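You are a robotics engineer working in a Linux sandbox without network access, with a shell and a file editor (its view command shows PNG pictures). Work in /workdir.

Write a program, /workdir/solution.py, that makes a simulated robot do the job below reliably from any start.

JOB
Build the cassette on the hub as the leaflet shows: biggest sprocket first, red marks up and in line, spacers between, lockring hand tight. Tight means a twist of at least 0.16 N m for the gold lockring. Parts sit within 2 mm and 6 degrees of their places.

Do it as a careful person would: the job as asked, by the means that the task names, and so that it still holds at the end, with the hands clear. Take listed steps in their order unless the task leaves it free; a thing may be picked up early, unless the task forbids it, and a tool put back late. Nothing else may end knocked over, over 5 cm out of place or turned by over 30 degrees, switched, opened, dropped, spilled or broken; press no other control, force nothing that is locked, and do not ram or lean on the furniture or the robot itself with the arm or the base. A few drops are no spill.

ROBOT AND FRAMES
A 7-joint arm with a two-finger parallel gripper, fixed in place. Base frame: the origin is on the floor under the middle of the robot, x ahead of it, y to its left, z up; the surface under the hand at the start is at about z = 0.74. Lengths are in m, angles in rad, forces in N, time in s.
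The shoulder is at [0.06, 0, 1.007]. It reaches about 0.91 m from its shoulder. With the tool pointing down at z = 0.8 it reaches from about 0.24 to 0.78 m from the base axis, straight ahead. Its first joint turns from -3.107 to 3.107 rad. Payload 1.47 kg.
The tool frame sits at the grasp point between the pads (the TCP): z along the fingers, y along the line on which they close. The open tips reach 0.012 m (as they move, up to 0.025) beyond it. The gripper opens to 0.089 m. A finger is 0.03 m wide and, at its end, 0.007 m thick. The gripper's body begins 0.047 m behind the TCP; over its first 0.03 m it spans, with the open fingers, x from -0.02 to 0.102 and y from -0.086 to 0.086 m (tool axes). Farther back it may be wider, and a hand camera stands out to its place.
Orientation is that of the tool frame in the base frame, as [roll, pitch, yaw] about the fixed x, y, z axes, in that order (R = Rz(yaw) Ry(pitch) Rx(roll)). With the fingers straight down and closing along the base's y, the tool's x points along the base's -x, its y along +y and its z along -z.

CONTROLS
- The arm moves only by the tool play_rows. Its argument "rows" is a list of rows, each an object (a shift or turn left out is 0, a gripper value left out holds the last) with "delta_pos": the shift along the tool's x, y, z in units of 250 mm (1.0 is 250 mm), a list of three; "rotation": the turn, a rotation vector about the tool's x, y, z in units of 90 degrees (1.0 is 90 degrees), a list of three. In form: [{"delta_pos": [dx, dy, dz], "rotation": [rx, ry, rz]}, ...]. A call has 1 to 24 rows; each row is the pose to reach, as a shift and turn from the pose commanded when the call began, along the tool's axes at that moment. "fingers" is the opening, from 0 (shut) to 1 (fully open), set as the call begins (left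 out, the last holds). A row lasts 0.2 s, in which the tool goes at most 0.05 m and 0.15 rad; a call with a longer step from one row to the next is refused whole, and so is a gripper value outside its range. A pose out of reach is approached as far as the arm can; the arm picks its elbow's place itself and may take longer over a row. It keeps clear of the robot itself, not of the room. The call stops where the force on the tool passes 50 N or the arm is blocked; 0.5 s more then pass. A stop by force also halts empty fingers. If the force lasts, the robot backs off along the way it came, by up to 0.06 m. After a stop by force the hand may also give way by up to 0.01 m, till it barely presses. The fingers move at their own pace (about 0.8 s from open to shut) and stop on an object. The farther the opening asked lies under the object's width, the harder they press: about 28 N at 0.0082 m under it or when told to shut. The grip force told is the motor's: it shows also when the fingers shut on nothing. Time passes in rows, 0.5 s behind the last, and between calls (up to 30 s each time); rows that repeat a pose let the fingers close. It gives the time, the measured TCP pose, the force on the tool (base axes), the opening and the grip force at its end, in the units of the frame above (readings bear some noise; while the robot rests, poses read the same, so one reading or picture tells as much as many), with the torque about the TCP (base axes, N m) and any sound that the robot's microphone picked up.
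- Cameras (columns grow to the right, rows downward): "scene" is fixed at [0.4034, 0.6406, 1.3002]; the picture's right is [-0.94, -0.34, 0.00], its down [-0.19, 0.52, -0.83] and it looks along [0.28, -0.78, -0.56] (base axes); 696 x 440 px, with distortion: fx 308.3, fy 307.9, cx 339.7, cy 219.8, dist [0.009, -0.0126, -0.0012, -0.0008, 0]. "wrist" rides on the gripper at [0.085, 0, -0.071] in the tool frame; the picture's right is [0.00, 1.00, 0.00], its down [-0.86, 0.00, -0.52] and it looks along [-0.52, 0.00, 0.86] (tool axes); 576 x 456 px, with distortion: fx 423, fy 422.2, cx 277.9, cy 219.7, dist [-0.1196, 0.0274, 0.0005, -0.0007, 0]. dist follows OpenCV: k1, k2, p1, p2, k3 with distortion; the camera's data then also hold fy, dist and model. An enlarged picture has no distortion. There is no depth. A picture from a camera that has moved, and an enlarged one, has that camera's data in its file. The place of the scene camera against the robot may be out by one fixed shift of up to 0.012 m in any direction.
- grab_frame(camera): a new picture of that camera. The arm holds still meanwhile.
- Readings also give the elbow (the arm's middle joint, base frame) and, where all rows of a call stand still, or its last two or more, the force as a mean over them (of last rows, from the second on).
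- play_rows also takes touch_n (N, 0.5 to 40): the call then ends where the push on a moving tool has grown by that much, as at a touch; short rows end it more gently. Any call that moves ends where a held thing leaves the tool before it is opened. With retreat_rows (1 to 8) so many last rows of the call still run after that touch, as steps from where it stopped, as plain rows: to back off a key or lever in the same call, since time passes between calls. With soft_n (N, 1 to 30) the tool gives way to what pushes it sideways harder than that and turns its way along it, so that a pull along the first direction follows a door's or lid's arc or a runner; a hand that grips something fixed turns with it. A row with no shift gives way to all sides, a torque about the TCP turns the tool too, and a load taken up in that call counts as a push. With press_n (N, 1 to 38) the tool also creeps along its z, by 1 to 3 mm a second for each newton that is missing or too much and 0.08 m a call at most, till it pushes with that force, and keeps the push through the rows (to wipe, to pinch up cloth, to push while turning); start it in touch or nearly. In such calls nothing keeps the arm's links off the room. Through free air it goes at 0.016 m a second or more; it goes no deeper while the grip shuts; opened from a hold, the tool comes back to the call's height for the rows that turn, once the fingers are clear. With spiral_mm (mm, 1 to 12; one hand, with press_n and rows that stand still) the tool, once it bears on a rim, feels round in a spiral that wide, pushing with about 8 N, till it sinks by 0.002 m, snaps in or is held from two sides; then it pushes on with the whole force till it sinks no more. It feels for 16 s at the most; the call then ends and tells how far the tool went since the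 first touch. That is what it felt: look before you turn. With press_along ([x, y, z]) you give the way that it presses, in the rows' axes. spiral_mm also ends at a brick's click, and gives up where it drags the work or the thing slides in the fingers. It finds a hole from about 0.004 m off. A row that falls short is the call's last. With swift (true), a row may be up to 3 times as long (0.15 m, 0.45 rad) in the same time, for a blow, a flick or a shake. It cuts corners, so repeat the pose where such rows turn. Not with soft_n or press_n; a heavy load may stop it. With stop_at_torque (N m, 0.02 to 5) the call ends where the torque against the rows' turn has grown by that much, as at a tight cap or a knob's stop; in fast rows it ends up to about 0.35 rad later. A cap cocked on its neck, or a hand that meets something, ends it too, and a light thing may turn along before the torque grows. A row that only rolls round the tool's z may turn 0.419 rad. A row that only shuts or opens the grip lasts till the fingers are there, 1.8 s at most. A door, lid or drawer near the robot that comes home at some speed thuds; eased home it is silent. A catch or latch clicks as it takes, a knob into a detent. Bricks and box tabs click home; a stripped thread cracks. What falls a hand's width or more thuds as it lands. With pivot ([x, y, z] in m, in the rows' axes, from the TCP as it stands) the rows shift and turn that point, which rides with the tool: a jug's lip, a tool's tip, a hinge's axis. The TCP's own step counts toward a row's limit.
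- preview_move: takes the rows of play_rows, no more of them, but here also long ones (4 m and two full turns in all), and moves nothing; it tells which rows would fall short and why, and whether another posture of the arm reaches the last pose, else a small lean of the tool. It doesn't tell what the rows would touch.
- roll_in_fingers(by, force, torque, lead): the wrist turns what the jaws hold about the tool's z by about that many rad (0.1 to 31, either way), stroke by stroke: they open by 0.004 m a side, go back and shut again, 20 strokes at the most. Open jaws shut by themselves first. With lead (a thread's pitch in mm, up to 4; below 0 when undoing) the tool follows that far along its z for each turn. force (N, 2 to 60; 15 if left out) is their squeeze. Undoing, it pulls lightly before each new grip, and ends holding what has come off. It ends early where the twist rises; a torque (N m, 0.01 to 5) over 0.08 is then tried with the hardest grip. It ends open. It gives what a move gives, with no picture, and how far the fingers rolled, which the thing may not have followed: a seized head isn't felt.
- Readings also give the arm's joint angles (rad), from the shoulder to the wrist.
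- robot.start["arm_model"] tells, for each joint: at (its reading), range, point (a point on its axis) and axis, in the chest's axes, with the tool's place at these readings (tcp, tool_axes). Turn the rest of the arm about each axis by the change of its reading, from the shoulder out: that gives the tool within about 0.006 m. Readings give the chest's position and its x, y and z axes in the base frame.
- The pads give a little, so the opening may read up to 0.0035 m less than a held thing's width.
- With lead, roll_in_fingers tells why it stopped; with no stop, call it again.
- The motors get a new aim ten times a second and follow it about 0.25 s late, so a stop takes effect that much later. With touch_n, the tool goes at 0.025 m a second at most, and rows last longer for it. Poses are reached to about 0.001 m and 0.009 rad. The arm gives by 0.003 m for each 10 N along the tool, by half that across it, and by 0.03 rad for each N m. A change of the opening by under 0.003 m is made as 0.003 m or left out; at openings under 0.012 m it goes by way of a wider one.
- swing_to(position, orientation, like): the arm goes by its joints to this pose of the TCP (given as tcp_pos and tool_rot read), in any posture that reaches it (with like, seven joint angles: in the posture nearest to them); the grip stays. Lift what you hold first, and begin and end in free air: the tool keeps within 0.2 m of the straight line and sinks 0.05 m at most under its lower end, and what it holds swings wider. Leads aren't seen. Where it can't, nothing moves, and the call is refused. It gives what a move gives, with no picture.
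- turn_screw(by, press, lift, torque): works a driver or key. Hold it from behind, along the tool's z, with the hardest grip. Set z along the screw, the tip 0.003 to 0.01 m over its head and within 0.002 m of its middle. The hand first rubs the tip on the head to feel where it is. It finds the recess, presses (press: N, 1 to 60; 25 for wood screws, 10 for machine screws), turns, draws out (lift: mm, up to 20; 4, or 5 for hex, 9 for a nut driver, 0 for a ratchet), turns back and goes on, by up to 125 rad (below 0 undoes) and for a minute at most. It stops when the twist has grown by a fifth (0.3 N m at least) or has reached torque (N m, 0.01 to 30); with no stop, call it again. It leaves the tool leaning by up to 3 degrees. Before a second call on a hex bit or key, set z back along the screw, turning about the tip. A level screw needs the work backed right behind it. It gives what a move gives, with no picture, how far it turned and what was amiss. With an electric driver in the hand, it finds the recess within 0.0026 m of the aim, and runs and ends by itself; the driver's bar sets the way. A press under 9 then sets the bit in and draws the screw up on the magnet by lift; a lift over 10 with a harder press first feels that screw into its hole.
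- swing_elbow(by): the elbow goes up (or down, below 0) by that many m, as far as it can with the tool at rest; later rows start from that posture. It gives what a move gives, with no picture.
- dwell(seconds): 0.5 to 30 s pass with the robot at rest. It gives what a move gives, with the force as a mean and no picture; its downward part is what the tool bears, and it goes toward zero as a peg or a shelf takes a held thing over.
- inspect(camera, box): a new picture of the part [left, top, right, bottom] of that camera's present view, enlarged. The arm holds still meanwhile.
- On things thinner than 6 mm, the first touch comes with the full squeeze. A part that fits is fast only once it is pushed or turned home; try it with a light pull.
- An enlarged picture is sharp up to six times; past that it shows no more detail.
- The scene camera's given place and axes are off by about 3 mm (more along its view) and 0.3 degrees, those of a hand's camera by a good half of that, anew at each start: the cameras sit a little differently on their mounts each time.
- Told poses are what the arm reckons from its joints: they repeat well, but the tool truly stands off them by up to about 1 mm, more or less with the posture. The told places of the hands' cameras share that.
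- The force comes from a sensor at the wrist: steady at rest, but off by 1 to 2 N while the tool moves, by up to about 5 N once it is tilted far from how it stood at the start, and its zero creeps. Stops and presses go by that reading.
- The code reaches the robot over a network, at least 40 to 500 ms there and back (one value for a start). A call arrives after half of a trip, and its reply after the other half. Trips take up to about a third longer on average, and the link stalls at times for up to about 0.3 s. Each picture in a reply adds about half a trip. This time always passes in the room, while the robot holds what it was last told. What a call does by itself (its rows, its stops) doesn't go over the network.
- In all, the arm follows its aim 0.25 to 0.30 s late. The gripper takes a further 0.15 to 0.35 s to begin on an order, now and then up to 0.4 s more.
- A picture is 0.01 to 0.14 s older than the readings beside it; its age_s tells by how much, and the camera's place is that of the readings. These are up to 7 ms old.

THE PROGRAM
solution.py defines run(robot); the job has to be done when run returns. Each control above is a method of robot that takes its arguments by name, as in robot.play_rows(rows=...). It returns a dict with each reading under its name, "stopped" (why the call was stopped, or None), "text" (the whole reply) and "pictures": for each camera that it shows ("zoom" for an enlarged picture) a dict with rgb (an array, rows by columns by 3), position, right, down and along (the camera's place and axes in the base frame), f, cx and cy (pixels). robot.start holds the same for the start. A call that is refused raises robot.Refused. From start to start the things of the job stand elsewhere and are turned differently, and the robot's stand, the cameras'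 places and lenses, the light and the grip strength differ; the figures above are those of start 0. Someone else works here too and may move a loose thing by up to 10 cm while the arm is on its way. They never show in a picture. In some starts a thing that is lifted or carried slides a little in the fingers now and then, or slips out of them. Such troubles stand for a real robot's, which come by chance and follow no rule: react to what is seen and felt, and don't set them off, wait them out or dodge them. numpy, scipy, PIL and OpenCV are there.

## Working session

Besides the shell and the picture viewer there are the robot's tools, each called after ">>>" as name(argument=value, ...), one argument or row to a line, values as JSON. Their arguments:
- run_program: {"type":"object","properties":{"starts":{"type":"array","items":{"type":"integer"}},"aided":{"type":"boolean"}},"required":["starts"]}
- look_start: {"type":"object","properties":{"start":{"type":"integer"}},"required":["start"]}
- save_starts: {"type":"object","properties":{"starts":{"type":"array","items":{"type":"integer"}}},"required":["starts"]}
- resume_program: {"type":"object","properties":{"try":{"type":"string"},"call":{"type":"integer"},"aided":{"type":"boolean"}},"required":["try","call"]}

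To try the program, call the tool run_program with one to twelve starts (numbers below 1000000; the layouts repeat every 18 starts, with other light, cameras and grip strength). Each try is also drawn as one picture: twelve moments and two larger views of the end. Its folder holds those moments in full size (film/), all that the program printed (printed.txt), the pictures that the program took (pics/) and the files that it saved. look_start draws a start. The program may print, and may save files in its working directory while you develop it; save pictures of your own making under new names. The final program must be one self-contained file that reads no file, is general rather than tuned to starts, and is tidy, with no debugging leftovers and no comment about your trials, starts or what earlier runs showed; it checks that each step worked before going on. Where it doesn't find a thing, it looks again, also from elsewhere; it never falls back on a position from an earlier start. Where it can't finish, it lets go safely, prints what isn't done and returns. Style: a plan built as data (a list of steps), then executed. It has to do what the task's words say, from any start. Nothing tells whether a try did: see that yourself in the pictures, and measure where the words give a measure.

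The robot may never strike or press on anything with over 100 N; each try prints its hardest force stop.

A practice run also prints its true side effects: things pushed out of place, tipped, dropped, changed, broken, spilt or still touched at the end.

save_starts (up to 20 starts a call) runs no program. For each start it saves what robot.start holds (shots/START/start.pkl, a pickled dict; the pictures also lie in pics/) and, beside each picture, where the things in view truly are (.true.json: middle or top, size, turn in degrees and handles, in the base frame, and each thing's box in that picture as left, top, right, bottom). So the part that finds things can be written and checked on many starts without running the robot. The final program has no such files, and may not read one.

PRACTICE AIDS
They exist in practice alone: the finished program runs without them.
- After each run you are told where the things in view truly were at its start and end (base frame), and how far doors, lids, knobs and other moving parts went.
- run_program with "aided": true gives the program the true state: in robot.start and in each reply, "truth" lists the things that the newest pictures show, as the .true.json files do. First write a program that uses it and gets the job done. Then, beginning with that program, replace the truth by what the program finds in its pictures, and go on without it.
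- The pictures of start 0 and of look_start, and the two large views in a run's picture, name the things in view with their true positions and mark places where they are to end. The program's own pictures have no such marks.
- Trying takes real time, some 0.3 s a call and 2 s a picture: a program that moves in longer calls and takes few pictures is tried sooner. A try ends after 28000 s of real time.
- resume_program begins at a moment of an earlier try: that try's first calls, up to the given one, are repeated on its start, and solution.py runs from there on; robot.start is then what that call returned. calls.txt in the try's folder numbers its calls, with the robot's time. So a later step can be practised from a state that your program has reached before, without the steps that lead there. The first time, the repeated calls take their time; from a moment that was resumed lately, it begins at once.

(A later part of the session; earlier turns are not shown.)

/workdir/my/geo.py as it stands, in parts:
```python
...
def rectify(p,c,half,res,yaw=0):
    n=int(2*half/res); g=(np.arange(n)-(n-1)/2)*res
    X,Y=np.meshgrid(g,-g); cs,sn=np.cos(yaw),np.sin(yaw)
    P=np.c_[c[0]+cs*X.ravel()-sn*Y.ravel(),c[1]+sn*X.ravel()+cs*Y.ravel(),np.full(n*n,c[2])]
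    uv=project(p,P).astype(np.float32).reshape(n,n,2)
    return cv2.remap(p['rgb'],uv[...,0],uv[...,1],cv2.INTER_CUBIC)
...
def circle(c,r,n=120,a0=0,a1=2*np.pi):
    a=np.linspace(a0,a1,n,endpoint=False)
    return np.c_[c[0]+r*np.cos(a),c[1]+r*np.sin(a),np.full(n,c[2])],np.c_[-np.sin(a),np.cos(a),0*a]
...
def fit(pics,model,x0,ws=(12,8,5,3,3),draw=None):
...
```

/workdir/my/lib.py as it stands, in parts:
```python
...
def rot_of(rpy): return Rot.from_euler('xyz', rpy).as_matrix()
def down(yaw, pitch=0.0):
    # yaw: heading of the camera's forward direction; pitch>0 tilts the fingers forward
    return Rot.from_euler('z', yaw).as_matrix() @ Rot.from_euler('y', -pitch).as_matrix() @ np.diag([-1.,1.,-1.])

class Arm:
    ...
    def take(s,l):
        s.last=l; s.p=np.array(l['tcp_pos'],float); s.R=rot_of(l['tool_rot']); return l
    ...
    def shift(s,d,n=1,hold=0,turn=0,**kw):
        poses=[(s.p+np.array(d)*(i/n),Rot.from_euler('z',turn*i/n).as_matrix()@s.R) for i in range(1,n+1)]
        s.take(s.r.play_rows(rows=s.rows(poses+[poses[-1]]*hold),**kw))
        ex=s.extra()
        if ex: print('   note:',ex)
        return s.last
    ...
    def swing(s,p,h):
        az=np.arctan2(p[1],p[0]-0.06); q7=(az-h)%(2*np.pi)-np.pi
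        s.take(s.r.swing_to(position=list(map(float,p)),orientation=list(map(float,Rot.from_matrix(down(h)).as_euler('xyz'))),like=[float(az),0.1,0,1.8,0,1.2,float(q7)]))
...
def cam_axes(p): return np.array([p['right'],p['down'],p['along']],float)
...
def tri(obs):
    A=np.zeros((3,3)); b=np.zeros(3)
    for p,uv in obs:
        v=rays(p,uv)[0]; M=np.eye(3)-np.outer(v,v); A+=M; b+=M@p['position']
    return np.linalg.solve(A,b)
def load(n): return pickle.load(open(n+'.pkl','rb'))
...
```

View /workdir/my/m.png

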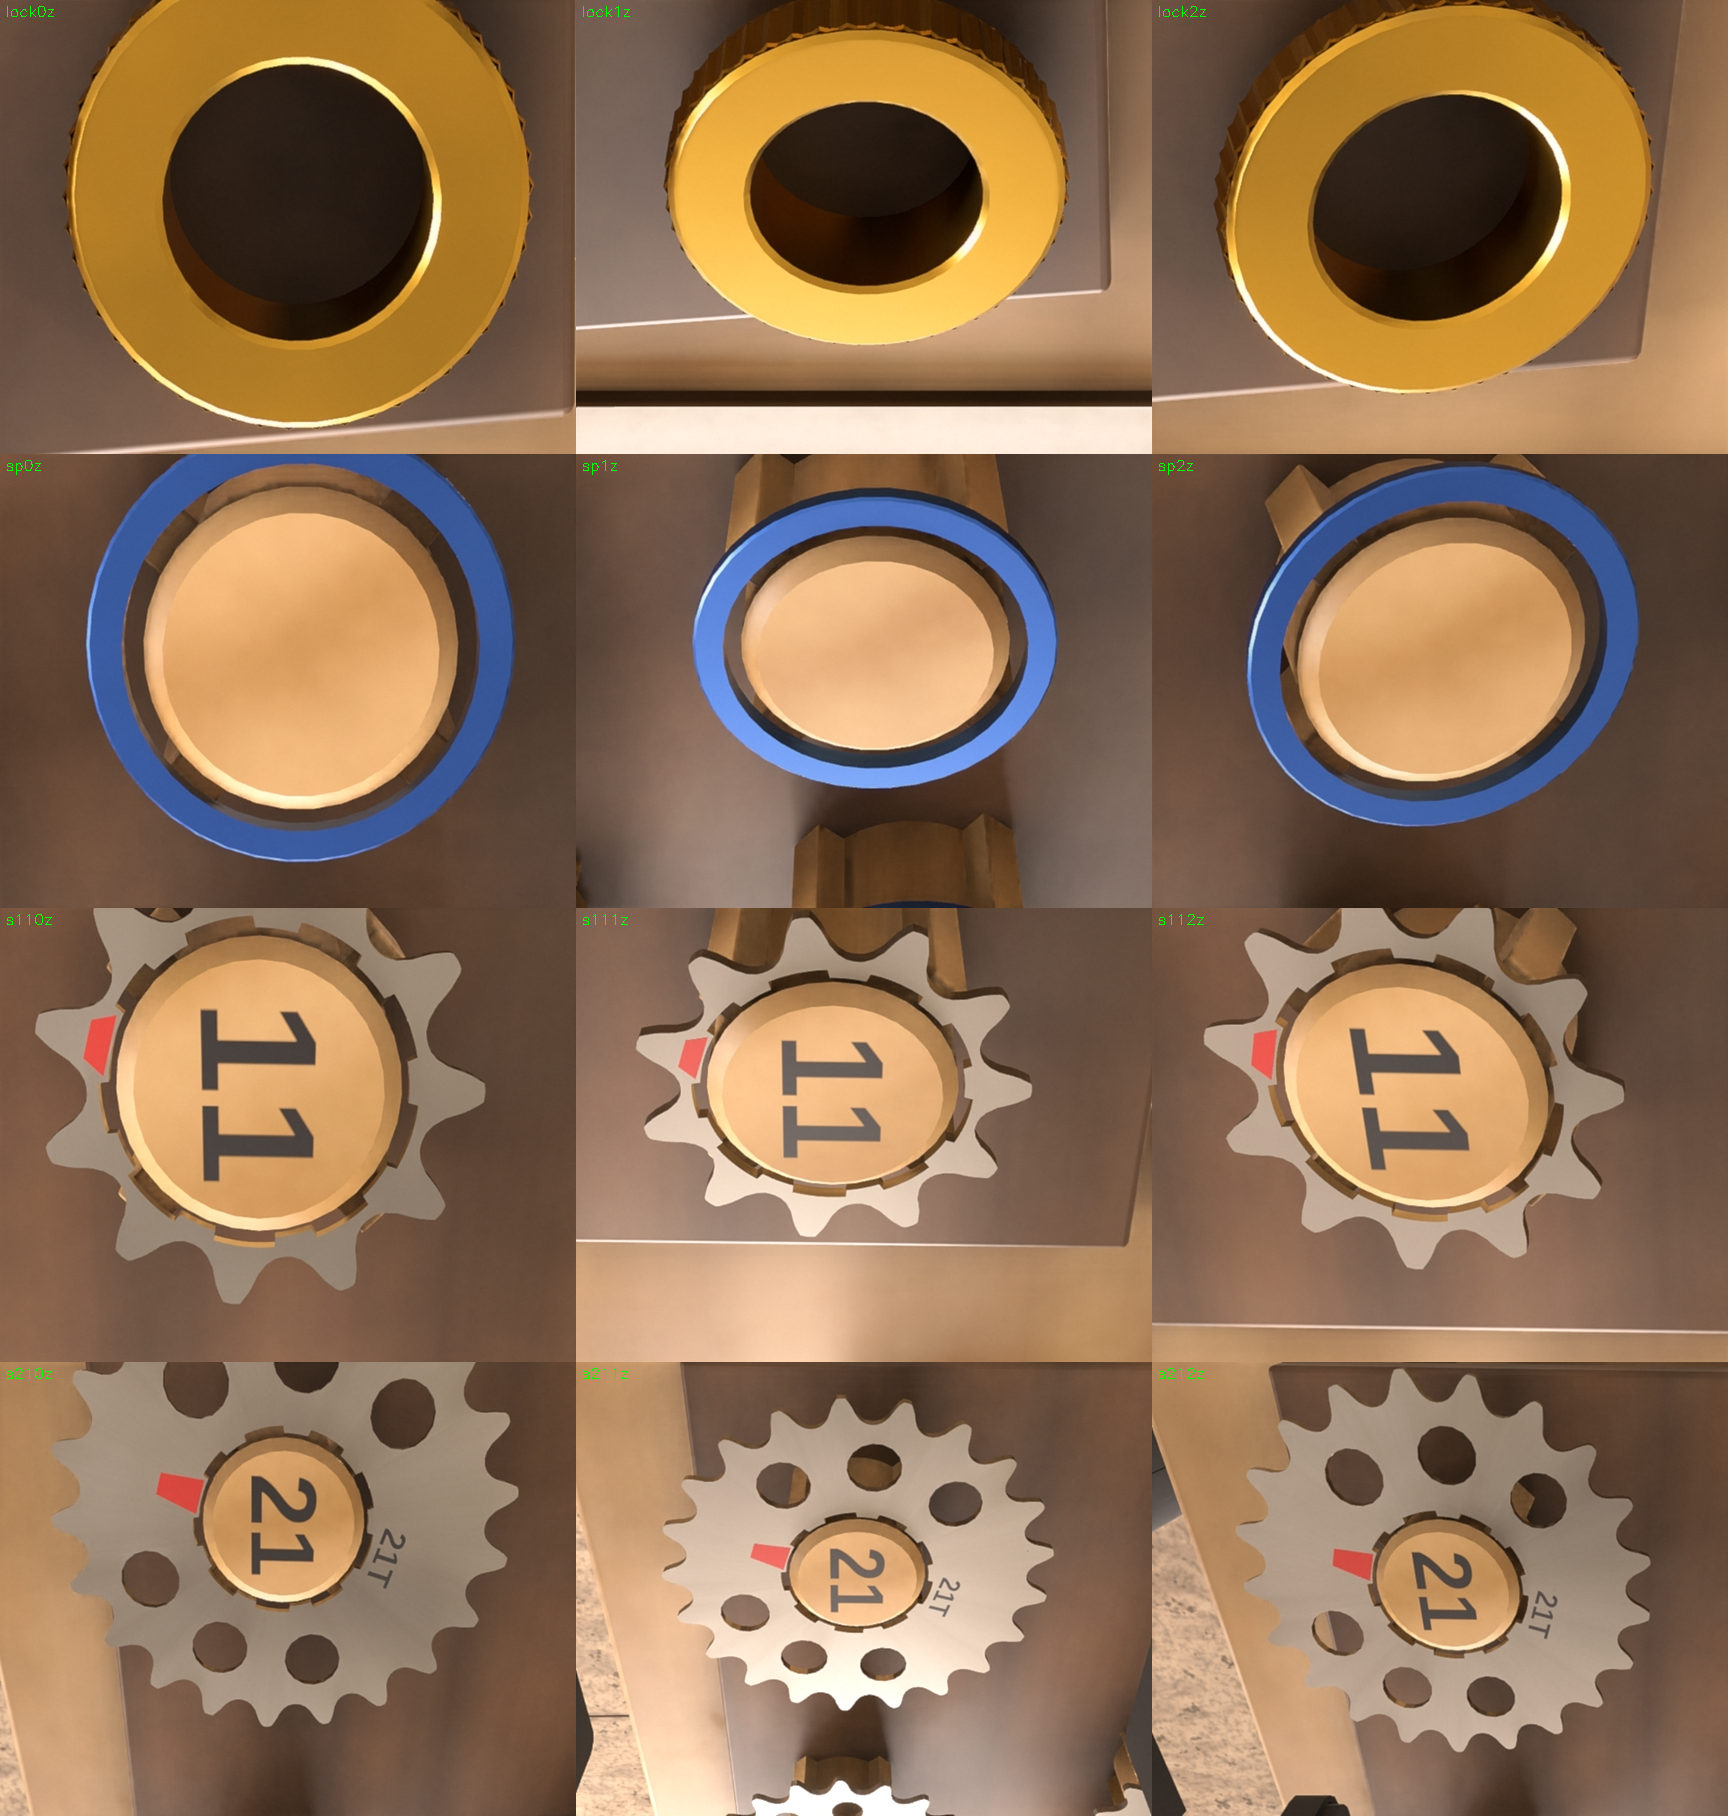

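```bash
cd /workdir; cat > my/e4.py <<'EOF'
def run(robot):
    a=Arm(robot)
    h=-np.pi/2
    a.swing([0.50,-0.25,0.95],h)
    R=down(h)
    def line(tag,p0): print(tag,a.last['clock'],np.round((a.p-p0)*1000,1),np.round(Rot.from_matrix(a.R@R.T).as_rotvec()*1000,0),a.last['joint angles'])
    p0=a.p.copy(); line('start',p0)
    for d in ([0.05,0,0],[0,-0.05,0],[0,0,-0.03],[-0.02,0.02,0],[0.02,-0.02,0]):
        a.shift(d,n=2); p0=p0+d; line(f'move {d}',p0)
        for k in range(4):
            a.take(robot.dwell(seconds=0.5)); line('   dwell',p0)
    for ax in range(3):
        p0=a.p.copy(); c=0
        for sgn,n in ((1,10),(-1,14),(1,4)):
            for k in range(n):
                d=np.zeros(3); d[ax]=0.0003*sgn; c+=0.3*sgn
                a.shift(d); line(f'ax{ax} cmd {c:.1f}',p0)
    c=0
    for sgn,n in ((1,10),(-1,14)):
        for k in range(n):
            c+=2*sgn; a.shift([0,0,0],turn=0.002*sgn); line(f'yaw cmd {c}',p0)
EOF
cat my/lib.py my/e4.py > solution.py
```

```text
(no output)
```

>>> run_program(
  starts=[0],
)

```text
start 0: the program ran to its end; ended at 156 s after 134 calls; force stops 0; side effects: none; picture: runs/006_start0/film.png
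truly, at the start (base frame, m): twenty-one tooth sprocket middle [0.326, 0.022, 0.777], turned -108.0 degrees; blue spacer middle [0.298, -0.326, 0.771], turned -85.0 degrees; nineteen tooth sprocket middle [0.32, -0.092, 0.777], turned -105.0 degrees; blue spacer middle [0.304, -0.389, 0.771], turned -85.0 degrees; seventeen tooth sprocket middle [0.316, -0.194, 0.777], turned -69.0 degrees; blue spacer middle [0.31, -0.453, 0.771], turned -85.0 degrees; sixteen tooth sprocket middle [0.438, 0.022, 0.777], turned -120.0 degrees; blue spacer middle [0.362, -0.32, 0.771], turned -85.0 degrees; fifteen tooth sprocket middle [0.426, -0.078, 0.777], turned -84.0 degrees; blue spacer middle [0.368, -0.383, 0.771], turned -85.0 degrees; fourteen tooth sprocket middle [0.418, -0.18, 0.777], turned -75.0 degrees; blue spacer middle [0.374, -0.447, 0.771], turned -85.0 degrees; thirteen tooth sprocket middle [0.532, 0.012, 0.777], turned -113.0 degrees; blue spacer middle [0.426, -0.314, 0.771], turned -85.0 degrees; twelve tooth sprocket middle [0.522, -0.084, 0.777], turned -122.0 degrees; blue spacer middle [0.432, -0.377, 0.771], turned -85.0 degrees
truly, at the end (base frame, m): twenty-one tooth sprocket middle [0.326, 0.022, 0.777], turned -108.0 degrees; blue spacer middle [0.298, -0.326, 0.771], turned -85.0 degrees; nineteen tooth sprocket middle [0.32, -0.092, 0.777], turned -105.0 degrees; blue spacer middle [0.304, -0.389, 0.771], turned -85.0 degrees; seventeen tooth sprocket middle [0.316, -0.194, 0.777], turned -69.0 degrees; blue spacer middle [0.31, -0.453, 0.771], turned -85.0 degrees; sixteen tooth sprocket middle [0.438, 0.022, 0.777], turned -120.0 degrees; blue spacer middle [0.362, -0.32, 0.771], turned -85.0 degrees; fifteen tooth sprocket middle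 [0.426, -0.078, 0.777], turned -84.0 degrees; blue spacer middle [0.368, -0.383, 0.771], turned -85.0 degrees; fourteen tooth sprocket middle [0.418, -0.18, 0.777], turned -75.0 degrees; blue spacer middle [0.374, -0.447, 0.771], turned -85.0 degrees; thirteen tooth sprocket middle [0.532, 0.012, 0.777], turned -113.0 degrees; blue spacer middle [0.426, -0.314, 0.771], turned -85.0 degrees; twelve tooth sprocket middle [0.522, -0.084, 0.777], turned -122.0 degrees; blue spacer middle [0.432, -0.377, 0.771], turned -85.0 degrees
 cmd -0.0 130.1 [-0.1  0.1  0. ] [2. 1. 1.] [-0.564, 0.389, 0.014, 1.667, -0.003, 1.086, -2.119]
yaw cmd 2 131.2 [-0.1  0.1  0. ] [2. 1. 1.] [-0.564, 0.389, 0.014, 1.667, -0.003, 1.086, -2.119]
yaw cmd 4 132.3 [-0.1  0.1  0. ] [2. 1. 1.] [-0.564, 0.389, 0.014, 1.667, -0.003, 1.086, -2.119]
yaw cmd 6 133.4 [-0.1  0.1  0. ] [2. 1. 1.] [-0.564, 0.389, 0.014, 1.667, -0.003, 1.086, -2.119]
yaw cmd 8 134.4 [-0.1  0.1  0.1] [ 2.  1. 10.] [-0.564, 0.389, 0.016, 1.667, -0.005, 1.086, -2.128]
yaw cmd 10 135.5 [-0.1  0.1  0.1] [ 2.  1. 10.] [-0.564, 0.389, 0.016, 1.667, -0.005, 1.086, -2.128]
yaw cmd 12 136.6 [-0.1  0.1  0. ] [ 2.  1. 10.] [-0.564, 0.389, 0.016, 1.667, -0.005, 1.086, -2.128]
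yaw cmd 14 137.7 [-0.1  0.1  0.1] [ 2.  1. 10.] [-0.564, 0.389, 0.016, 1.667, -0.005, 1.086, -2.128]
yaw cmd 16 138.8 [-0.1  0.1  0. ] [ 2.  0. 19.] [-0.565, 0.389, 0.017, 1.667, -0.005, 1.086, -2.136]
yaw cmd 18 139.8 [-0.1  0.   0.1] [ 2.  0. 19.] [-0.565, 0.389, 0.017, 1.667, -0.005, 1.086, -2.136]
yaw cmd 20 140.9 [-0.1  0.   0.1] [ 2.  0. 19.] [-0.565, 0.389, 0.017, 1.667, -0.005, 1.086, -2.136]
yaw cmd 18 142.0 [-0.1  0.   0.1] [ 2.  0. 19.] [-0.565, 0.389, 0.017, 1.667, -0.005, 1.086, -2.136]
yaw cmd 16 143.1 [-0.1  0.   0.1] [ 2.  0. 19.] [-0.565, 0.389, 0.017, 1.667, -0.005, 1.086, -2.136]
yaw cmd 14 144.2 [-0.1  0.   0.1] [ 2.  0. 19.] [-0.565, 0.389, 0.017, 1.667, -0.005, 1.086, -2.136]
yaw cmd 12 145.2 [-0.1  0.   0.1] [1. 1. 9.] [-0.564, 0.389, 0.016, 1.667, -0.005, 1.086, -2.128]
yaw cmd 10 146.3 [-0.1  0.   0.1] [ 1.  1. 11.] [-0.564, 0.389, 0.016, 1.667, -0.005, 1.086, -2.128]
yaw cmd 8 147.4 [-0.1  0.   0.1] [ 1.  1. 11.] [-0.564, 0.389, 0.016, 1.667, -0.005, 1.086, -2.128]
yaw cmd 6 148.5 [-0.1  0.   0.1] [ 1.  1. 11.] [-0.564, 0.389, 0.016, 1.667, -0.005, 1.086, -2.128]
yaw cmd 4 149.6 [-0.1  0.   0.1] [ 2. -0.  0.] [-0.564, 0.389, 0.014, 1.667, -0.003, 1.086, -2.119]
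yaw cmd 2 150.7 [-0.1  0.   0.1] [ 2. -0.  2.] [-0.564, 0.389, 0.014, 1.667, -0.003, 1.084, -2.119]
yaw cmd 0 151.8 [-0.1  0.   0.1] [ 2. -0.  2.] [-0.564, 0.389, 0.014, 1.667, -0.003, 1.084, -2.119]
yaw cmd -2 152.9 [-0.1  0.   0.1] [ 2. -0.  2.] [-0.564, 0.389, 0.014, 1.667, -0.003, 1.084, -2.119]
yaw cmd -4 153.9 [-0.1  0.   0.1] [ 2. -0.  2.] [-0.564, 0.389, 0.014, 1.667, -0.003, 1.084, -2.119]
yaw cmd -6 155.0 [-0.1  0.   0.1] [ 2.  1. -7.] [-0.562, 0.389, 0.012, 1.667, -0.003, 1.084, -2.112]
yaw cmd -8 156.1 [-0.1  0.   0.1] [ 2.  1. -7.] [-0.562, 0.389, 0.014, 1.667, -0.003, 1.084, -2.112]
```

```bash
cd /workdir; cat runs/006_start0/printed.txt
```

```text
start 5.5 [0. 0. 0.] [2. 1. 1.] [-0.541, 0.136, 0.024, 1.927, -0.002, 1.08, -2.089]
move [0.05, 0, 0] 6.8 [-0.2 -0.1  0. ] [2. 1. 0.] [-0.508, 0.283, 0.04, 1.733, -0.01, 1.127, -2.037]
   dwell 8.2 [-0.2  0.1 -0.1] [ 2. -2.  1.] [-0.508, 0.281, 0.04, 1.735, -0.01, 1.126, -2.037]
   dwell 9.5 [-0.2  0.1 -0.1] [ 2. -2.  1.] [-0.508, 0.281, 0.04, 1.735, -0.01, 1.126, -2.037]
   dwell 10.9 [-0.2  0.1 -0.1] [ 2. -2.  1.] [-0.51, 0.281, 0.04, 1.735, -0.01, 1.126, -2.037]
   dwell 12.3 [-0.2  0.1 -0.1] [ 2. -2.  1.] [-0.508, 0.281, 0.04, 1.735, -0.01, 1.126, -2.037]
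move [0, -0.05, 0] 13.6 [-0.3 -0.  -0.2] [3. 1. 0.] [-0.562, 0.367, 0.014, 1.614, -0.002, 1.162, -2.121]
   dwell 14.9 [-0.3  0.2  0.9] [2. 1. 1.] [-0.562, 0.365, 0.014, 1.614, -0.003, 1.162, -2.119]
   dwell 16.3 [-0.3  0.2  0.8] [2. 1. 1.] [-0.562, 0.365, 0.014, 1.614, -0.003, 1.162, -2.119]
   dwell 17.6 [-0.3  0.2  0.8] [2. 1. 1.] [-0.562, 0.365, 0.014, 1.614, -0.003, 1.162, -2.119]
   dwell 19.0 [-0.3  0.2  0.8] [2. 1. 1.] [-0.562, 0.365, 0.014, 1.614, -0.003, 1.162, -2.119]
move [0, 0, -0.03] 20.3 [-0.2  0.1  0.8] [2. 1. 1.] [-0.562, 0.389, 0.014, 1.667, -0.003, 1.086, -2.119]
   dwell 21.6 [-0.4  0.3  0.7] [2. 1. 1.] [-0.562, 0.387, 0.014, 1.669, -0.003, 1.086, -2.119]
   dwell 23.0 [-0.4  0.3  0.7] [2. 1. 1.] [-0.562, 0.387, 0.014, 1.669, -0.003, 1.086, -2.119]
   dwell 24.4 [-0.4  0.3  0.7] [2. 1. 1.] [-0.562, 0.387, 0.014, 1.669, -0.003, 1.086, -2.119]
   dwell 25.7 [-0.4  0.3  0.7] [2. 1. 1.] [-0.562, 0.387, 0.014, 1.669, -0.003, 1.086, -2.119]
move [-0.02, 0.02, 0] 27.0 [-0.4  0.2  0.7] [ 2. -2.  1.] [-0.555, 0.297, 0.019, 1.801, -0.003, 1.044, -2.108]
   dwell 28.3 [-0.4  0.1  0.6] [ 2. -2.  1.] [-0.555, 0.297, 0.019, 1.799, -0.003, 1.045, -2.107]
   dwell 29.7 [-0.4  0.1  0.6] [2. 1. 1.] [-0.555, 0.297, 0.019, 1.799, -0.003, 1.045, -2.107]
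   dwell 31.1 [-0.4  0.1  0.6] [ 2. -2.  1.] [-0.555, 0.297, 0.019, 1.799, -0.003, 1.045, -2.107]
   dwell 32.4 [-0.5  0.1  0.6] [ 2. -2.  1.] [-0.555, 0.297, 0.019, 1.799, -0.003, 1.045, -2.107]
move [0.02, -0.02, 0] 33.7 [-0.3 -0.5 -0.1] [2. 1. 0.] [-0.564, 0.391, 0.014, 1.665, -0.003, 1.086, -2.119]
   dwell 35.1 [-0.3 -0.2 -0.1] [2. 1. 1.] [-0.562, 0.389, 0.014, 1.669, -0.003, 1.084, -2.119]
   dwell 36.4 [-0.3 -0.2 -0.1] [2. 1. 1.] [-0.562, 0.389, 0.014, 1.669, -0.003, 1.084, -2.119]
   dwell 37.8 [-0.3 -0.2 -0.1] [2. 1. 1.] [-0.562, 0.389, 0.014, 1.669, -0.003, 1.084, -2.119]
   dwell 39.2 [-0.3 -0.2 -0.1] [2. 1. 1.] [-0.562, 0.389, 0.014, 1.669, -0.003, 1.084, -2.119]
ax0 cmd 0.3 40.2 [0. 0. 0.] [2. 1. 1.] [-0.562, 0.389, 0.014, 1.669, -0.003, 1.084, -2.119]
ax0 cmd 0.6 41.3 [0. 0. 0.] [2. 1. 1.] [-0.562, 0.389, 0.014, 1.669, -0.003, 1.084, -2.119]
ax0 cmd 0.9 42.4 [1.1 0.5 0. ] [ 2. -2.  1.] [-0.562, 0.391, 0.014, 1.665, -0.003, 1.086, -2.117]
ax0 cmd 1.2 43.5 [ 1.1  0.6 -0.1] [2. 1. 1.] [-0.562, 0.391, 0.014, 1.665, -0.003, 1.086, -2.117]
ax0 cmd 1.5 44.6 [ 1.1  0.6 -0.1] [2. 1. 1.] [-0.562, 0.391, 0.014, 1.665, -0.003, 1.086, -2.117]
ax0 cmd 1.8 45.7 [ 1.1  0.6 -0.1] [2. 1. 1.] [-0.562, 0.391, 0.014, 1.665, -0.003, 1.086, -2.117]
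ax0 cmd 2.1 46.8 [2.3 0.  0.2] [2. 1. 1.] [-0.56, 0.396, 0.014, 1.658, -0.005, 1.087, -2.117]
ax0 cmd 2.4 47.9 [ 2.3 -0.1  0.3] [2. 1. 1.] [-0.56, 0.396, 0.014, 1.658, -0.005, 1.087, -2.117]
ax0 cmd 2.7 49.0 [ 2.3 -0.1  0.3] [2. 1. 1.] [-0.56, 0.396, 0.014, 1.658, -0.005, 1.087, -2.117]
ax0 cmd 3.0 50.0 [3.3 0.4 0. ] [2. 1. 1.] [-0.56, 0.398, 0.016, 1.655, -0.005, 1.089, -2.115]
ax0 cmd 2.7 51.1 [ 2.6 -0.1  0. ] [2. 1. 1.] [-0.56, 0.396, 0.014, 1.658, -0.005, 1.087, -2.117]
ax0 cmd 2.4 52.2 [ 2.5 -0.2  0. ] [2. 1. 1.] [-0.56, 0.396, 0.014, 1.658, -0.005, 1.087, -2.117]
ax0 cmd 2.1 53.3 [ 2.5 -0.2  0. ] [2. 1. 1.] [-0.56, 0.396, 0.014, 1.658, -0.005, 1.087, -2.117]
ax0 cmd 1.8 54.3 [ 2.5 -0.2  0. ] [2. 1. 1.] [-0.56, 0.396, 0.014, 1.658, -0.005, 1.087, -2.117]
ax0 cmd 1.5 55.4 [1.1 0.4 0.4] [ 2. -2.  1.] [-0.562, 0.391, 0.014, 1.665, -0.003, 1.086, -2.117]
ax0 cmd 1.2 56.5 [1.1 0.5 0.3] [2. 1. 1.] [-0.562, 0.391, 0.014, 1.665, -0.003, 1.086, -2.117]
ax0 cmd 0.9 57.6 [1.1 0.5 0.3] [2. 1. 1.] [-0.562, 0.391, 0.014, 1.665, -0.003, 1.086, -2.117]
ax0 cmd 0.6 58.7 [1.1 0.5 0.3] [2. 1. 1.] [-0.562, 0.391, 0.014, 1.665, -0.003, 1.086, -2.117]
ax0 cmd 0.3 59.8 [0.  0.1 0.2] [2. 1. 0.] [-0.562, 0.389, 0.014, 1.669, -0.003, 1.084, -2.119]
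ax0 cmd -0.0 60.8 [0.1 0.2 0.2] [2. 1. 1.] [-0.562, 0.389, 0.014, 1.669, -0.003, 1.084, -2.119]
ax0 cmd -0.3 61.9 [0.1 0.2 0.2] [2. 1. 1.] [-0.562, 0.389, 0.014, 1.669, -0.003, 1.084, -2.119]
ax0 cmd -0.6 63.0 [-0.9 -0.3  0.2] [2. 1. 0.] [-0.564, 0.387, 0.014, 1.67, -0.003, 1.084, -2.121]
ax0 cmd -0.9 64.1 [-0.7 -0.1  0.2] [2. 1. 1.] [-0.564, 0.387, 0.014, 1.67, -0.003, 1.084, -2.121]
ax0 cmd -1.2 65.1 [-0.8 -0.2  0.2] [2. 1. 1.] [-0.564, 0.387, 0.014, 1.67, -0.003, 1.084, -2.121]
ax0 cmd -0.9 66.2 [-0.7 -0.1  0.2] [2. 1. 1.] [-0.564, 0.387, 0.014, 1.67, -0.003, 1.084, -2.121]
ax0 cmd -0.6 67.3 [-0.7 -0.1  0.2] [2. 1. 1.] [-0.564, 0.387, 0.014, 1.67, -0.003, 1.084, -2.121]
ax0 cmd -0.3 68.4 [-0.8 -0.2  0.2] [2. 1. 1.] [-0.564, 0.387, 0.014, 1.67, -0.003, 1.084, -2.121]
ax0 cmd -0.0 69.5 [0.3 0.2 0.3] [2. 1. 1.] [-0.562, 0.389, 0.014, 1.667, -0.003, 1.084, -2.119]
ax1 cmd 0.3 70.6 [-0.1 -0.1  0. ] [2. 1. 1.] [-0.562, 0.389, 0.014, 1.669, -0.003, 1.084, -2.119]
ax1 cmd 0.6 71.6 [-0.6  0.9 -0.1] [2. 1. 1.] [-0.562, 0.387, 0.014, 1.672, -0.003, 1.084, -2.119]
ax1 cmd 0.9 72.7 [-0.6  0.8 -0.1] [2. 1. 1.] [-0.562, 0.387, 0.014, 1.672, -0.003, 1.084, -2.119]
ax1 cmd 1.2 73.8 [-0.7  0.8 -0.1] [2. 1. 1.] [-0.562, 0.387, 0.014, 1.672, -0.003, 1.084, -2.119]
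ax1 cmd 1.5 74.9 [-0.7  0.8 -0.1] [2. 1. 1.] [-0.562, 0.387, 0.014, 1.672, -0.003, 1.084, -2.119]
ax1 cmd 1.8 76.0 [-0.7  1.9 -0.3] [2. 1. 1.] [-0.56, 0.384, 0.016, 1.676, -0.005, 1.082, -2.117]
ax1 cmd 2.1 77.1 [-0.7  1.7 -0.2] [2. 1. 1.] [-0.56, 0.384, 0.016, 1.676, -0.003, 1.082, -2.117]
ax1 cmd 2.4 78.2 [0.2 2.2 0. ] [2. 1. 1.] [-0.56, 0.386, 0.016, 1.672, -0.005, 1.084, -2.115]
ax1 cmd 2.7 79.2 [-0.4  3.1 -0.5] [2. 1. 1.] [-0.559, 0.384, 0.016, 1.677, -0.005, 1.082, -2.114]
ax1 cmd 3.0 80.3 [-0.4  3.  -0.3] [2. 1. 1.] [-0.559, 0.384, 0.016, 1.676, -0.005, 1.082, -2.114]
ax1 cmd 2.7 81.4 [-0.4  3.  -0.3] [2. 1. 1.] [-0.559, 0.384, 0.016, 1.677, -0.005, 1.082, -2.114]
ax1 cmd 2.4 82.5 [-0.4  3.  -0.3] [2. 1. 1.] [-0.559, 0.384, 0.016, 1.677, -0.005, 1.082, -2.114]
ax1 cmd 2.1 83.5 [ 0.1  2.2 -0.3] [ 2. -2.  1.] [-0.56, 0.386, 0.016, 1.672, -0.005, 1.082, -2.115]
ax1 cmd 1.8 84.6 [ 0.1  2.3 -0.3] [2. 1. 1.] [-0.56, 0.386, 0.016, 1.672, -0.005, 1.082, -2.115]
ax1 cmd 1.5 85.7 [ 0.1  2.3 -0.3] [2. 1. 1.] [-0.56, 0.386, 0.016, 1.672, -0.005, 1.082, -2.115]
ax1 cmd 1.2 86.8 [-0.6  0.6 -0.3] [2. 1. 0.] [-0.562, 0.387, 0.014, 1.672, -0.003, 1.084, -2.119]
ax1 cmd 0.9 87.8 [-0.6  0.8 -0.3] [2. 1. 1.] [-0.562, 0.387, 0.014, 1.672, -0.003, 1.084, -2.119]
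ax1 cmd 0.6 88.9 [-0.6  0.8 -0.3] [2. 1. 1.] [-0.562, 0.387, 0.014, 1.672, -0.003, 1.084, -2.119]
ax1 cmd 0.3 90.0 [-0.6  0.8 -0.3] [2. 1. 1.] [-0.562, 0.387, 0.014, 1.672, -0.003, 1.084, -2.119]
ax1 cmd -0.0 91.1 [-0.4 -0.2 -0.1] [2. 1. 1.] [-0.562, 0.389, 0.014, 1.667, -0.003, 1.084, -2.119]
ax1 cmd -0.3 92.1 [-0.3 -0.1 -0.1] [2. 1. 1.] [-0.562, 0.389, 0.014, 1.669, -0.003, 1.084, -2.119]
ax1 cmd -0.6 93.2 [-0.3  0.  -0.1] [2. 1. 1.] [-0.562, 0.389, 0.014, 1.669, -0.003, 1.084, -2.119]
ax1 cmd -0.9 94.3 [-0.2 -0.2 -0.1] [2. 1. 1.] [-0.562, 0.391, 0.014, 1.667, -0.003, 1.086, -2.119]
ax1 cmd -1.2 95.5 [ 0.4 -1.2 -0.2] [2. 1. 1.] [-0.564, 0.393, 0.014, 1.663, -0.003, 1.086, -2.121]
ax1 cmd -0.9 96.6 [ 0.4 -1.2 -0.2] [2. 1. 1.] [-0.564, 0.393, 0.014, 1.663, -0.003, 1.086, -2.121]
ax1 cmd -0.6 97.7 [-0.2 -0.3 -0.2] [ 2. -2.  1.] [-0.562, 0.389, 0.014, 1.667, -0.003, 1.084, -2.119]
ax1 cmd -0.3 98.8 [-0.2 -0.4 -0.2] [2. 1. 1.] [-0.562, 0.389, 0.014, 1.667, -0.003, 1.084, -2.119]
ax1 cmd -0.0 99.8 [-0.2 -0.4 -0.2] [2. 1. 1.] [-0.562, 0.389, 0.014, 1.667, -0.003, 1.084, -2.119]
ax2 cmd 0.3 100.9 [0. 0. 0.] [2. 1. 1.] [-0.562, 0.389, 0.014, 1.667, -0.003, 1.084, -2.119]
ax2 cmd 0.6 102.0 [-0.1  0.2  1. ] [ 2. -2.  1.] [-0.562, 0.389, 0.014, 1.665, -0.003, 1.087, -2.119]
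ax2 cmd 0.9 103.1 [-0.1  0.2  0.9] [2. 1. 1.] [-0.562, 0.389, 0.014, 1.667, -0.003, 1.087, -2.119]
ax2 cmd 1.2 104.2 [-0.1  0.2  0.9] [2. 1. 1.] [-0.562, 0.389, 0.014, 1.665, -0.003, 1.087, -2.119]
ax2 cmd 1.5 105.3 [-0.1  0.3  2.1] [2. 1. 1.] [-0.562, 0.387, 0.014, 1.665, -0.003, 1.089, -2.119]
ax2 cmd 1.8 106.3 [-0.1  0.3  2. ] [2. 1. 1.] [-0.562, 0.387, 0.014, 1.665, -0.003, 1.089, -2.119]
ax2 cmd 2.1 107.4 [-0.1  0.2  2. ] [2. 1. 1.] [-0.562, 0.387, 0.014, 1.665, -0.003, 1.089, -2.119]
ax2 cmd 2.4 108.5 [-0.1  0.   3. ] [2. 1. 1.] [-0.562, 0.387, 0.014, 1.663, -0.003, 1.093, -2.119]
ax2 cmd 2.7 109.6 [-0.1  0.   3. ] [2. 1. 1.] [-0.562, 0.387, 0.014, 1.663, -0.003, 1.093, -2.119]
ax2 cmd 3.0 110.7 [-0.1  0.   3. ] [2. 1. 1.] [-0.562, 0.387, 0.014, 1.663, -0.003, 1.093, -2.119]
ax2 cmd 2.7 111.7 [-0.1  0.   3. ] [2. 1. 1.] [-0.562, 0.387, 0.014, 1.663, -0.003, 1.093, -2.119]
ax2 cmd 2.4 112.9 [-0.1  0.   3. ] [2. 1. 1.] [-0.562, 0.387, 0.014, 1.663, -0.003, 1.093, -2.119]
ax2 cmd 2.1 114.0 [-0.1  0.   3. ] [2. 1. 1.] [-0.562, 0.387, 0.014, 1.663, -0.003, 1.093, -2.119]
ax2 cmd 1.8 115.1 [0.  0.2 1.9] [2. 1. 1.] [-0.562, 0.387, 0.014, 1.665, -0.003, 1.089, -2.119]
ax2 cmd 1.5 116.2 [0.  0.2 2. ] [2. 1. 1.] [-0.562, 0.387, 0.014, 1.663, -0.003, 1.089, -2.119]
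ax2 cmd 1.2 117.2 [0.  0.2 2. ] [2. 1. 1.] [-0.562, 0.387, 0.014, 1.663, -0.003, 1.089, -2.119]
ax2 cmd 0.9 118.3 [-0.1 -0.1  1. ] [2. 1. 1.] [-0.564, 0.389, 0.014, 1.665, -0.003, 1.087, -2.119]
ax2 cmd 0.6 119.4 [0. 0. 1.] [2. 1. 1.] [-0.564, 0.389, 0.014, 1.665, -0.003, 1.087, -2.119]
ax2 cmd 0.3 120.5 [0. 0. 1.] [2. 1. 1.] [-0.562, 0.389, 0.014, 1.665, -0.003, 1.087, -2.119]
ax2 cmd -0.0 121.5 [-0.2  0.2  0. ] [2. 1. 1.] [-0.564, 0.389, 0.014, 1.667, -0.003, 1.086, -2.119]
ax2 cmd -0.3 122.6 [-0.2  0.2  0. ] [2. 1. 1.] [-0.564, 0.389, 0.014, 1.667, -0.003, 1.084, -2.119]
ax2 cmd -0.6 123.7 [-0.3  0.2  0. ] [2. 1. 1.] [-0.564, 0.389, 0.014, 1.667, -0.003, 1.084, -2.119]
ax2 cmd -0.9 124.8 [-0.2  0.2  0. ] [2. 1. 1.] [-0.564, 0.389, 0.014, 1.667, -0.003, 1.084, -2.119]
ax2 cmd -1.2 125.8 [-0.1  0.  -1.1] [2. 1. 1.] [-0.564, 0.391, 0.014, 1.669, -0.003, 1.082, -2.119]
ax2 cmd -0.9 126.9 [ 0.  0. -1.] [2. 1. 1.] [-0.564, 0.391, 0.014, 1.669, -0.003, 1.082, -2.119]
ax2 cmd -0.6 128.0 [-0.1  0.1  0.1] [ 2. -2.  1.] [-0.564, 0.389, 0.014, 1.667, -0.003, 1.084, -2.119]
ax2 cmd -0.3 129.1 [-0.1  0.1  0. ] [2. 1. 1.] [-0.564, 0.389, 0.014, 1.667, -0.003, 1.086, -2.119]
ax2 cmd -0.0 130.1 [-0.1  0.1  0. ] [2. 1. 1.] [-0.564, 0.389, 0.014, 1.667, -0.003, 1.086, -2.119]
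yaw cmd 2 131.2 [-0.1  0.1  0. ] [2. 1. 1.] [-0.564, 0.389, 0.014, 1.667, -0.003, 1.086, -2.119]
yaw cmd 4 132.3 [-0.1  0.1  0. ] [2. 1. 1.] [-0.564, 0.389, 0.014, 1.667, -0.003, 1.086, -2.119]
yaw cmd 6 133.4 [-0.1  0.1  0. ] [2. 1. 1.] [-0.564, 0.389, 0.014, 1.667, -0.003, 1.086, -2.119]
yaw cmd 8 134.4 [-0.1  0.1  0.1] [ 2.  1. 10.] [-0.564, 0.389, 0.016, 1.667, -0.005, 1.086, -2.128]
yaw cmd 10 135.5 [-0.1  0.1  0.1] [ 2.  1. 10.] [-0.564, 0.389, 0.016, 1.667, -0.005, 1.086, -2.128]
yaw cmd 12 136.6 [-0.1  0.1  0. ] [ 2.  1. 10.] [-0.564, 0.389, 0.016, 1.667, -0.005, 1.086, -2.128]
yaw cmd 14 137.7 [-0.1  0.1  0.1] [ 2.  1. 10.] [-0.564, 0.389, 0.016, 1.667, -0.005, 1.086, -2.128]
yaw cmd 16 138.8 [-0.1  0.1  0. ] [ 2.  0. 19.] [-0.565, 0.389, 0.017, 1.667, -0.005, 1.086, -2.136]
yaw cmd 18 139.8 [-0.1  0.   0.1] [ 2.  0. 19.] [-0.565, 0.389, 0.017, 1.667, -0.005, 1.086, -2.136]
yaw cmd 20 140.9 [-0.1  0.   0.1] [ 2.  0. 19.] [-0.565, 0.389, 0.017, 1.667, -0.005, 1.086, -2.136]
yaw cmd 18 142.0 [-0.1  0.   0.1] [ 2.  0. 19.] [-0.565, 0.389, 0.017, 1.667, -0.005, 1.086, -2.136]
yaw cmd 16 143.1 [-0.1  0.   0.1] [ 2.  0. 19.] [-0.565, 0.389, 0.017, 1.667, -0.005, 1.086, -2.136]
yaw cmd 14 144.2 [-0.1  0.   0.1] [ 2.  0. 19.] [-0.565, 0.389, 0.017, 1.667, -0.005, 1.086, -2.136]
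yaw cmd 12 145.2 [-0.1  0.   0.1] [1. 1. 9.] [-0.564, 0.389, 0.016, 1.667, -0.005, 1.086, -2.128]
yaw cmd 10 146.3 [-0.1  0.   0.1] [ 1.  1. 11.] [-0.564, 0.389, 0.016, 1.667, -0.005, 1.086, -2.128]
yaw cmd 8 147.4 [-0.1  0.   0.1] [ 1.  1. 11.] [-0.564, 0.389, 0.016, 1.667, -0.005, 1.086, -2.128]
yaw cmd 6 148.5 [-0.1  0.   0.1] [ 1.  1. 11.] [-0.564, 0.389, 0.016, 1.667, -0.005, 1.086, -2.128]
yaw cmd 4 149.6 [-0.1  0.   0.1] [ 2. -0.  0.] [-0.564, 0.389, 0.014, 1.667, -0.003, 1.086, -2.119]
yaw cmd 2 150.7 [-0.1  0.   0.1] [ 2. -0.  2.] [-0.564, 0.389, 0.014, 1.667, -0.003, 1.084, -2.119]
yaw cmd 0 151.8 [-0.1  0.   0.1] [ 2. -0.  2.] [-0.564, 0.389, 0.014, 1.667, -0.003, 1.084, -2.119]
yaw cmd -2 152.9 [-0.1  0.   0.1] [ 2. -0.  2.] [-0.564, 0.389, 0.014, 1.667, -0.003, 1.084, -2.119]
yaw cmd -4 153.9 [-0.1  0.   0.1] [ 2. -0.  2.] [-0.564, 0.389, 0.014, 1.667, -0.003, 1.084, -2.119]
yaw cmd -6 155.0 [-0.1  0.   0.1] [ 2.  1. -7.] [-0.562, 0.389, 0.012, 1.667, -0.003, 1.084, -2.112]
yaw cmd -8 156.1 [-0.1  0.   0.1] [ 2.  1. -7.] [-0.562, 0.389, 0.014, 1.667, -0.003, 1.084, -2.112]
```

```bash
cd /workdir/my; cat > g2.py <<'EOF'
from geo import *
R='/workdir/runs/005_start0/'
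H=[load(R+f'sp{i}z') for i in range(3)]
c=tri([(H[0],(301,654-454)),(H[1],(875-576,642-454)),(H[2],(1444-1152,645-454))]); print(c)
# top face of the spacer: outer edge on the far side, inner edge on the near side
def model(x,i):
    p=H[i]; a=np.arctan2(p['position'][1]-x[1],p['position'][0]-x[0])
    A=circle(x[:3],x[3],80,a+1.4,a+2*np.pi-1.4); B=circle(x[:3],x[4],80,a-1.7,a+1.7)
    return np.vstack([A[0],B[0]]),np.vstack([A[1],B[1]])
x,m,n=fit(H,model,[*c,0.0205,0.0175],ws=(14,10,6,4,3,3),draw='/workdir/my/m.png'); print('spacer',x*1000,m,n)
for i in range(3):
    y,m,n=fit([H[i]],lambda y,j:model(np.r_[y[:2],x[2],y[2:]],i),np.r_[x[:2],x[3:]],ws=(4,3,3)); print(i,y*1000,m,n)
ims=[]
H=[load(R+f's11{i}z') for i in range(3)]
c=tri([(H[0],(116,1016-908)),(H[1],(707-576,1037-908)),(H[2],(1277-1152,1030-908))]); print('mark corner',c)
c2=tri([(H[0],(103,1076-908)),(H[1],(696-576,1079-908)),(H[2],(1273-1152,1080-908))]); print('mark corner',c2)
z=(c[2]+c2[2])/2
for nm,N,c0 in (('s11',11,[0.512,-0.177,z]),('s15',15,[0.426,-0.077,z]),('s21',21,[0.326,0.023,z])):
    p=load(R+f'{nm}0z')
    im=rectify(p,c0,0.045 if N>15 else 0.034,0.0001 if N>15 else 0.034/450)
    ims.append(im[:899,:899,::-1])
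cv2.imwrite('/workdir/my/m2.png',np.hstack(ims[:2]))
EOF
python3 g2.py
```

```text
[ 0.36347279 -0.31724322  0.76759055]
spacer [ 363.27976185 -317.92957646  768.81420619   20.89991233   17.55954745] 0.4635214862696446 479
0 [ 363.2946388  -317.87192705   20.9781275    17.5283893 ] 0.27935280281327757 160
1 [ 363.383514   -318.1368199    20.74833467   17.54121577] 0.2572806724348962 160
2 [ 363.20689166 -317.84802708   20.76530177   17.50321401] 0.3814160394470829 160
mark corner [ 0.49741823 -0.16755976  0.77427034]
mark corner [ 0.49569263 -0.17369218  0.77437434]
```

View /workdir/my/m2.png

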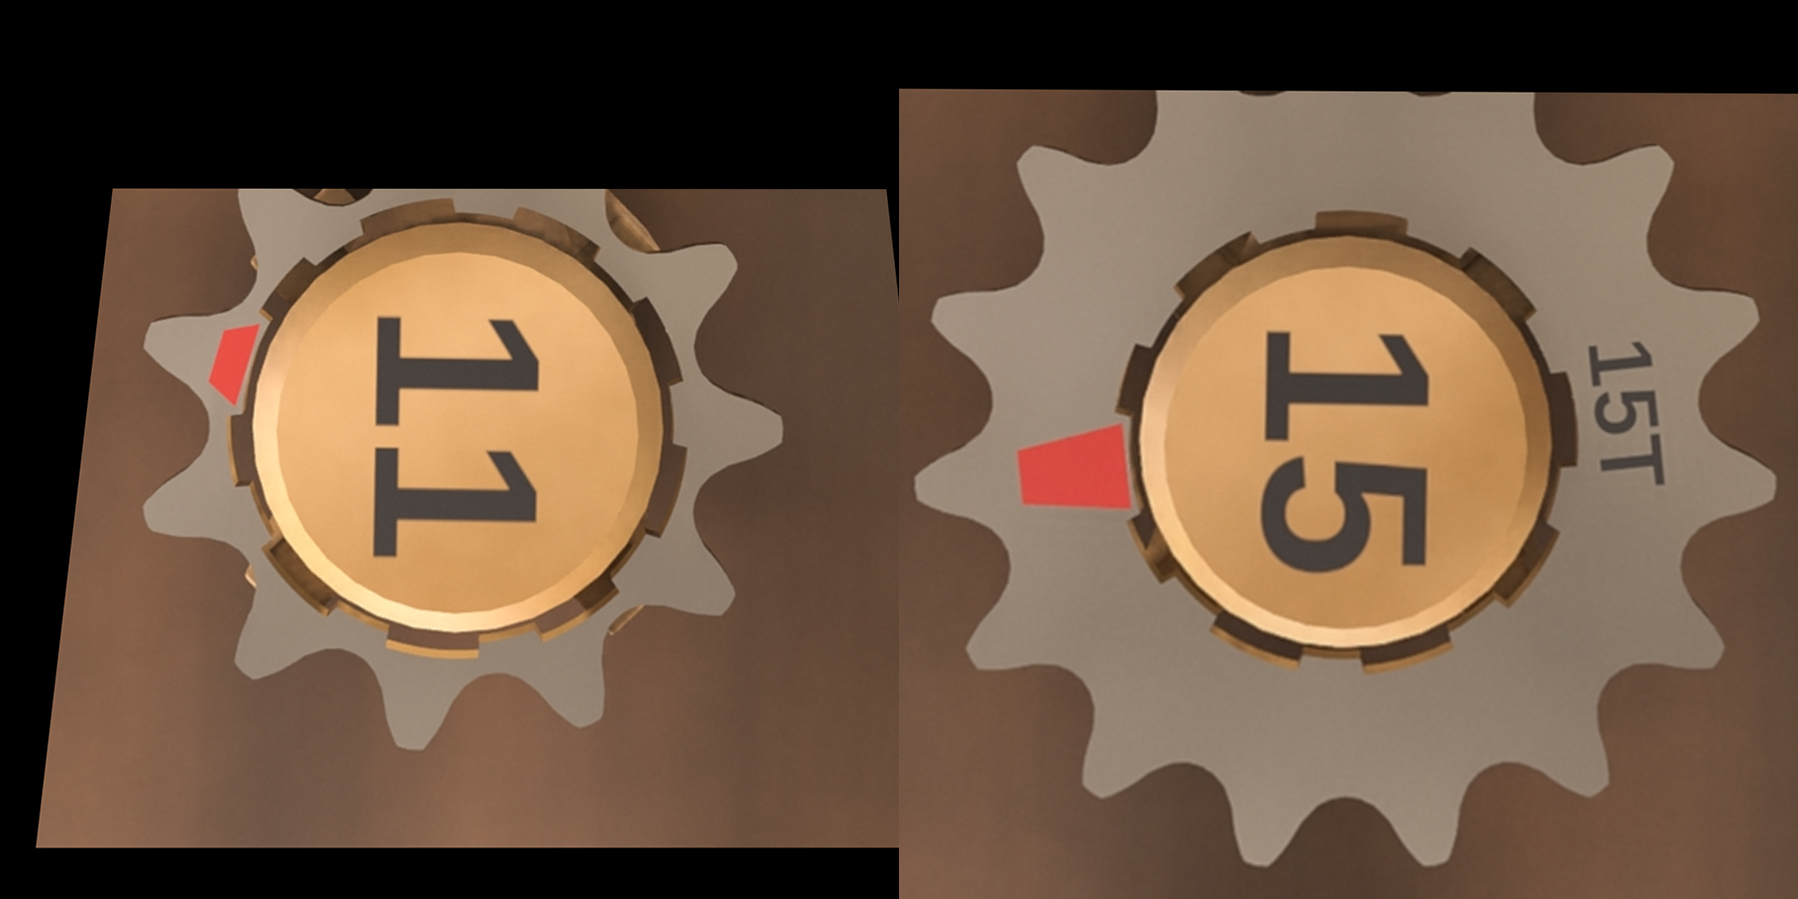

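```bash
cd /workdir/my; python3 - <<'EOF'
from geo import *
p=load('/workdir/runs/005_start0/fing100')
im=p['rgb'][270:456,:,::-1].astype(float)
im=(255*(im/255)**0.6).astype(np.uint8)
cv2.imwrite('m.png',cv2.resize(np.hstack([im[:,:160],im[:,410:]]),None,fx=5,fy=5,interpolation=cv2.INTER_CUBIC))
for s in range(6):
    d=pickle.load(open(f'/workdir/shots/{s}/start.pkl','rb')); p=d['pictures']['wrist']; R=rot_of(d['tool_rot'])
    print(R.T@(p['position']-d['tcp_pos']),np.round(cam_axes(p)@R,4).ravel(),p['f'],p['fy'],p['cx'],p['cy'],p['dist'])
EOF
```

```text
[ 0.08478888  0.00020781 -0.07055482] [ 5.000e-04  1.000e+00  0.000e+00 -8.564e-01  5.000e-04 -5.164e-01
 -5.164e-01  3.000e-04  8.564e-01] 423.0 422.2 277.9 219.7 [-0.1196  0.0274  0.0005 -0.0007  0.    ]
[ 0.08489993  0.00012148 -0.07080006] [ 1.600e-03  1.000e+00 -3.400e-03 -8.558e-01 -4.000e-04 -5.173e-01
 -5.173e-01  3.700e-03  8.558e-01] 423.0 422.2 277.9 219.7 [-0.1196  0.0274  0.0005 -0.0007  0.    ]
[ 0.08500022  0.00039158 -0.07079978] [ 1.500e-03  1.000e+00  1.200e-03 -8.563e-01  1.900e-03 -5.166e-01
 -5.166e-01 -3.000e-04  8.563e-01] 423.0 422.2 277.9 219.7 [-0.1196  0.0274  0.0005 -0.0007  0.    ]
[ 0.08470016  0.00032366 -0.0706002 ] [ 1.100e-03  1.000e+00 -2.000e-04 -8.559e-01  7.000e-04 -5.173e-01
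 -5.173e-01  7.000e-04  8.559e-01] 423.0 422.2 277.9 219.7 [-0.1196  0.0274  0.0005 -0.0007  0.    ]
[ 0.0851001   0.00010772 -0.07060008] [-1.000e-04  1.000e+00 -1.600e-03 -8.562e-01 -9.000e-04 -5.166e-01
 -5.166e-01  1.200e-03  8.562e-01] 423.0 422.2 277.9 219.7 [-0.1196  0.0274  0.0005 -0.0007  0.    ]
[ 0.08474897  0.00015214 -0.07052496] [-4.000e-04  1.000e+00  2.000e-04 -8.559e-01 -2.000e-04 -5.170e-01
 -5.170e-01 -4.000e-04  8.559e-01] 423.0 422.2 277.9 219.7 [-0.1196  0.0274  0.0005 -0.0007  0.    ]
```

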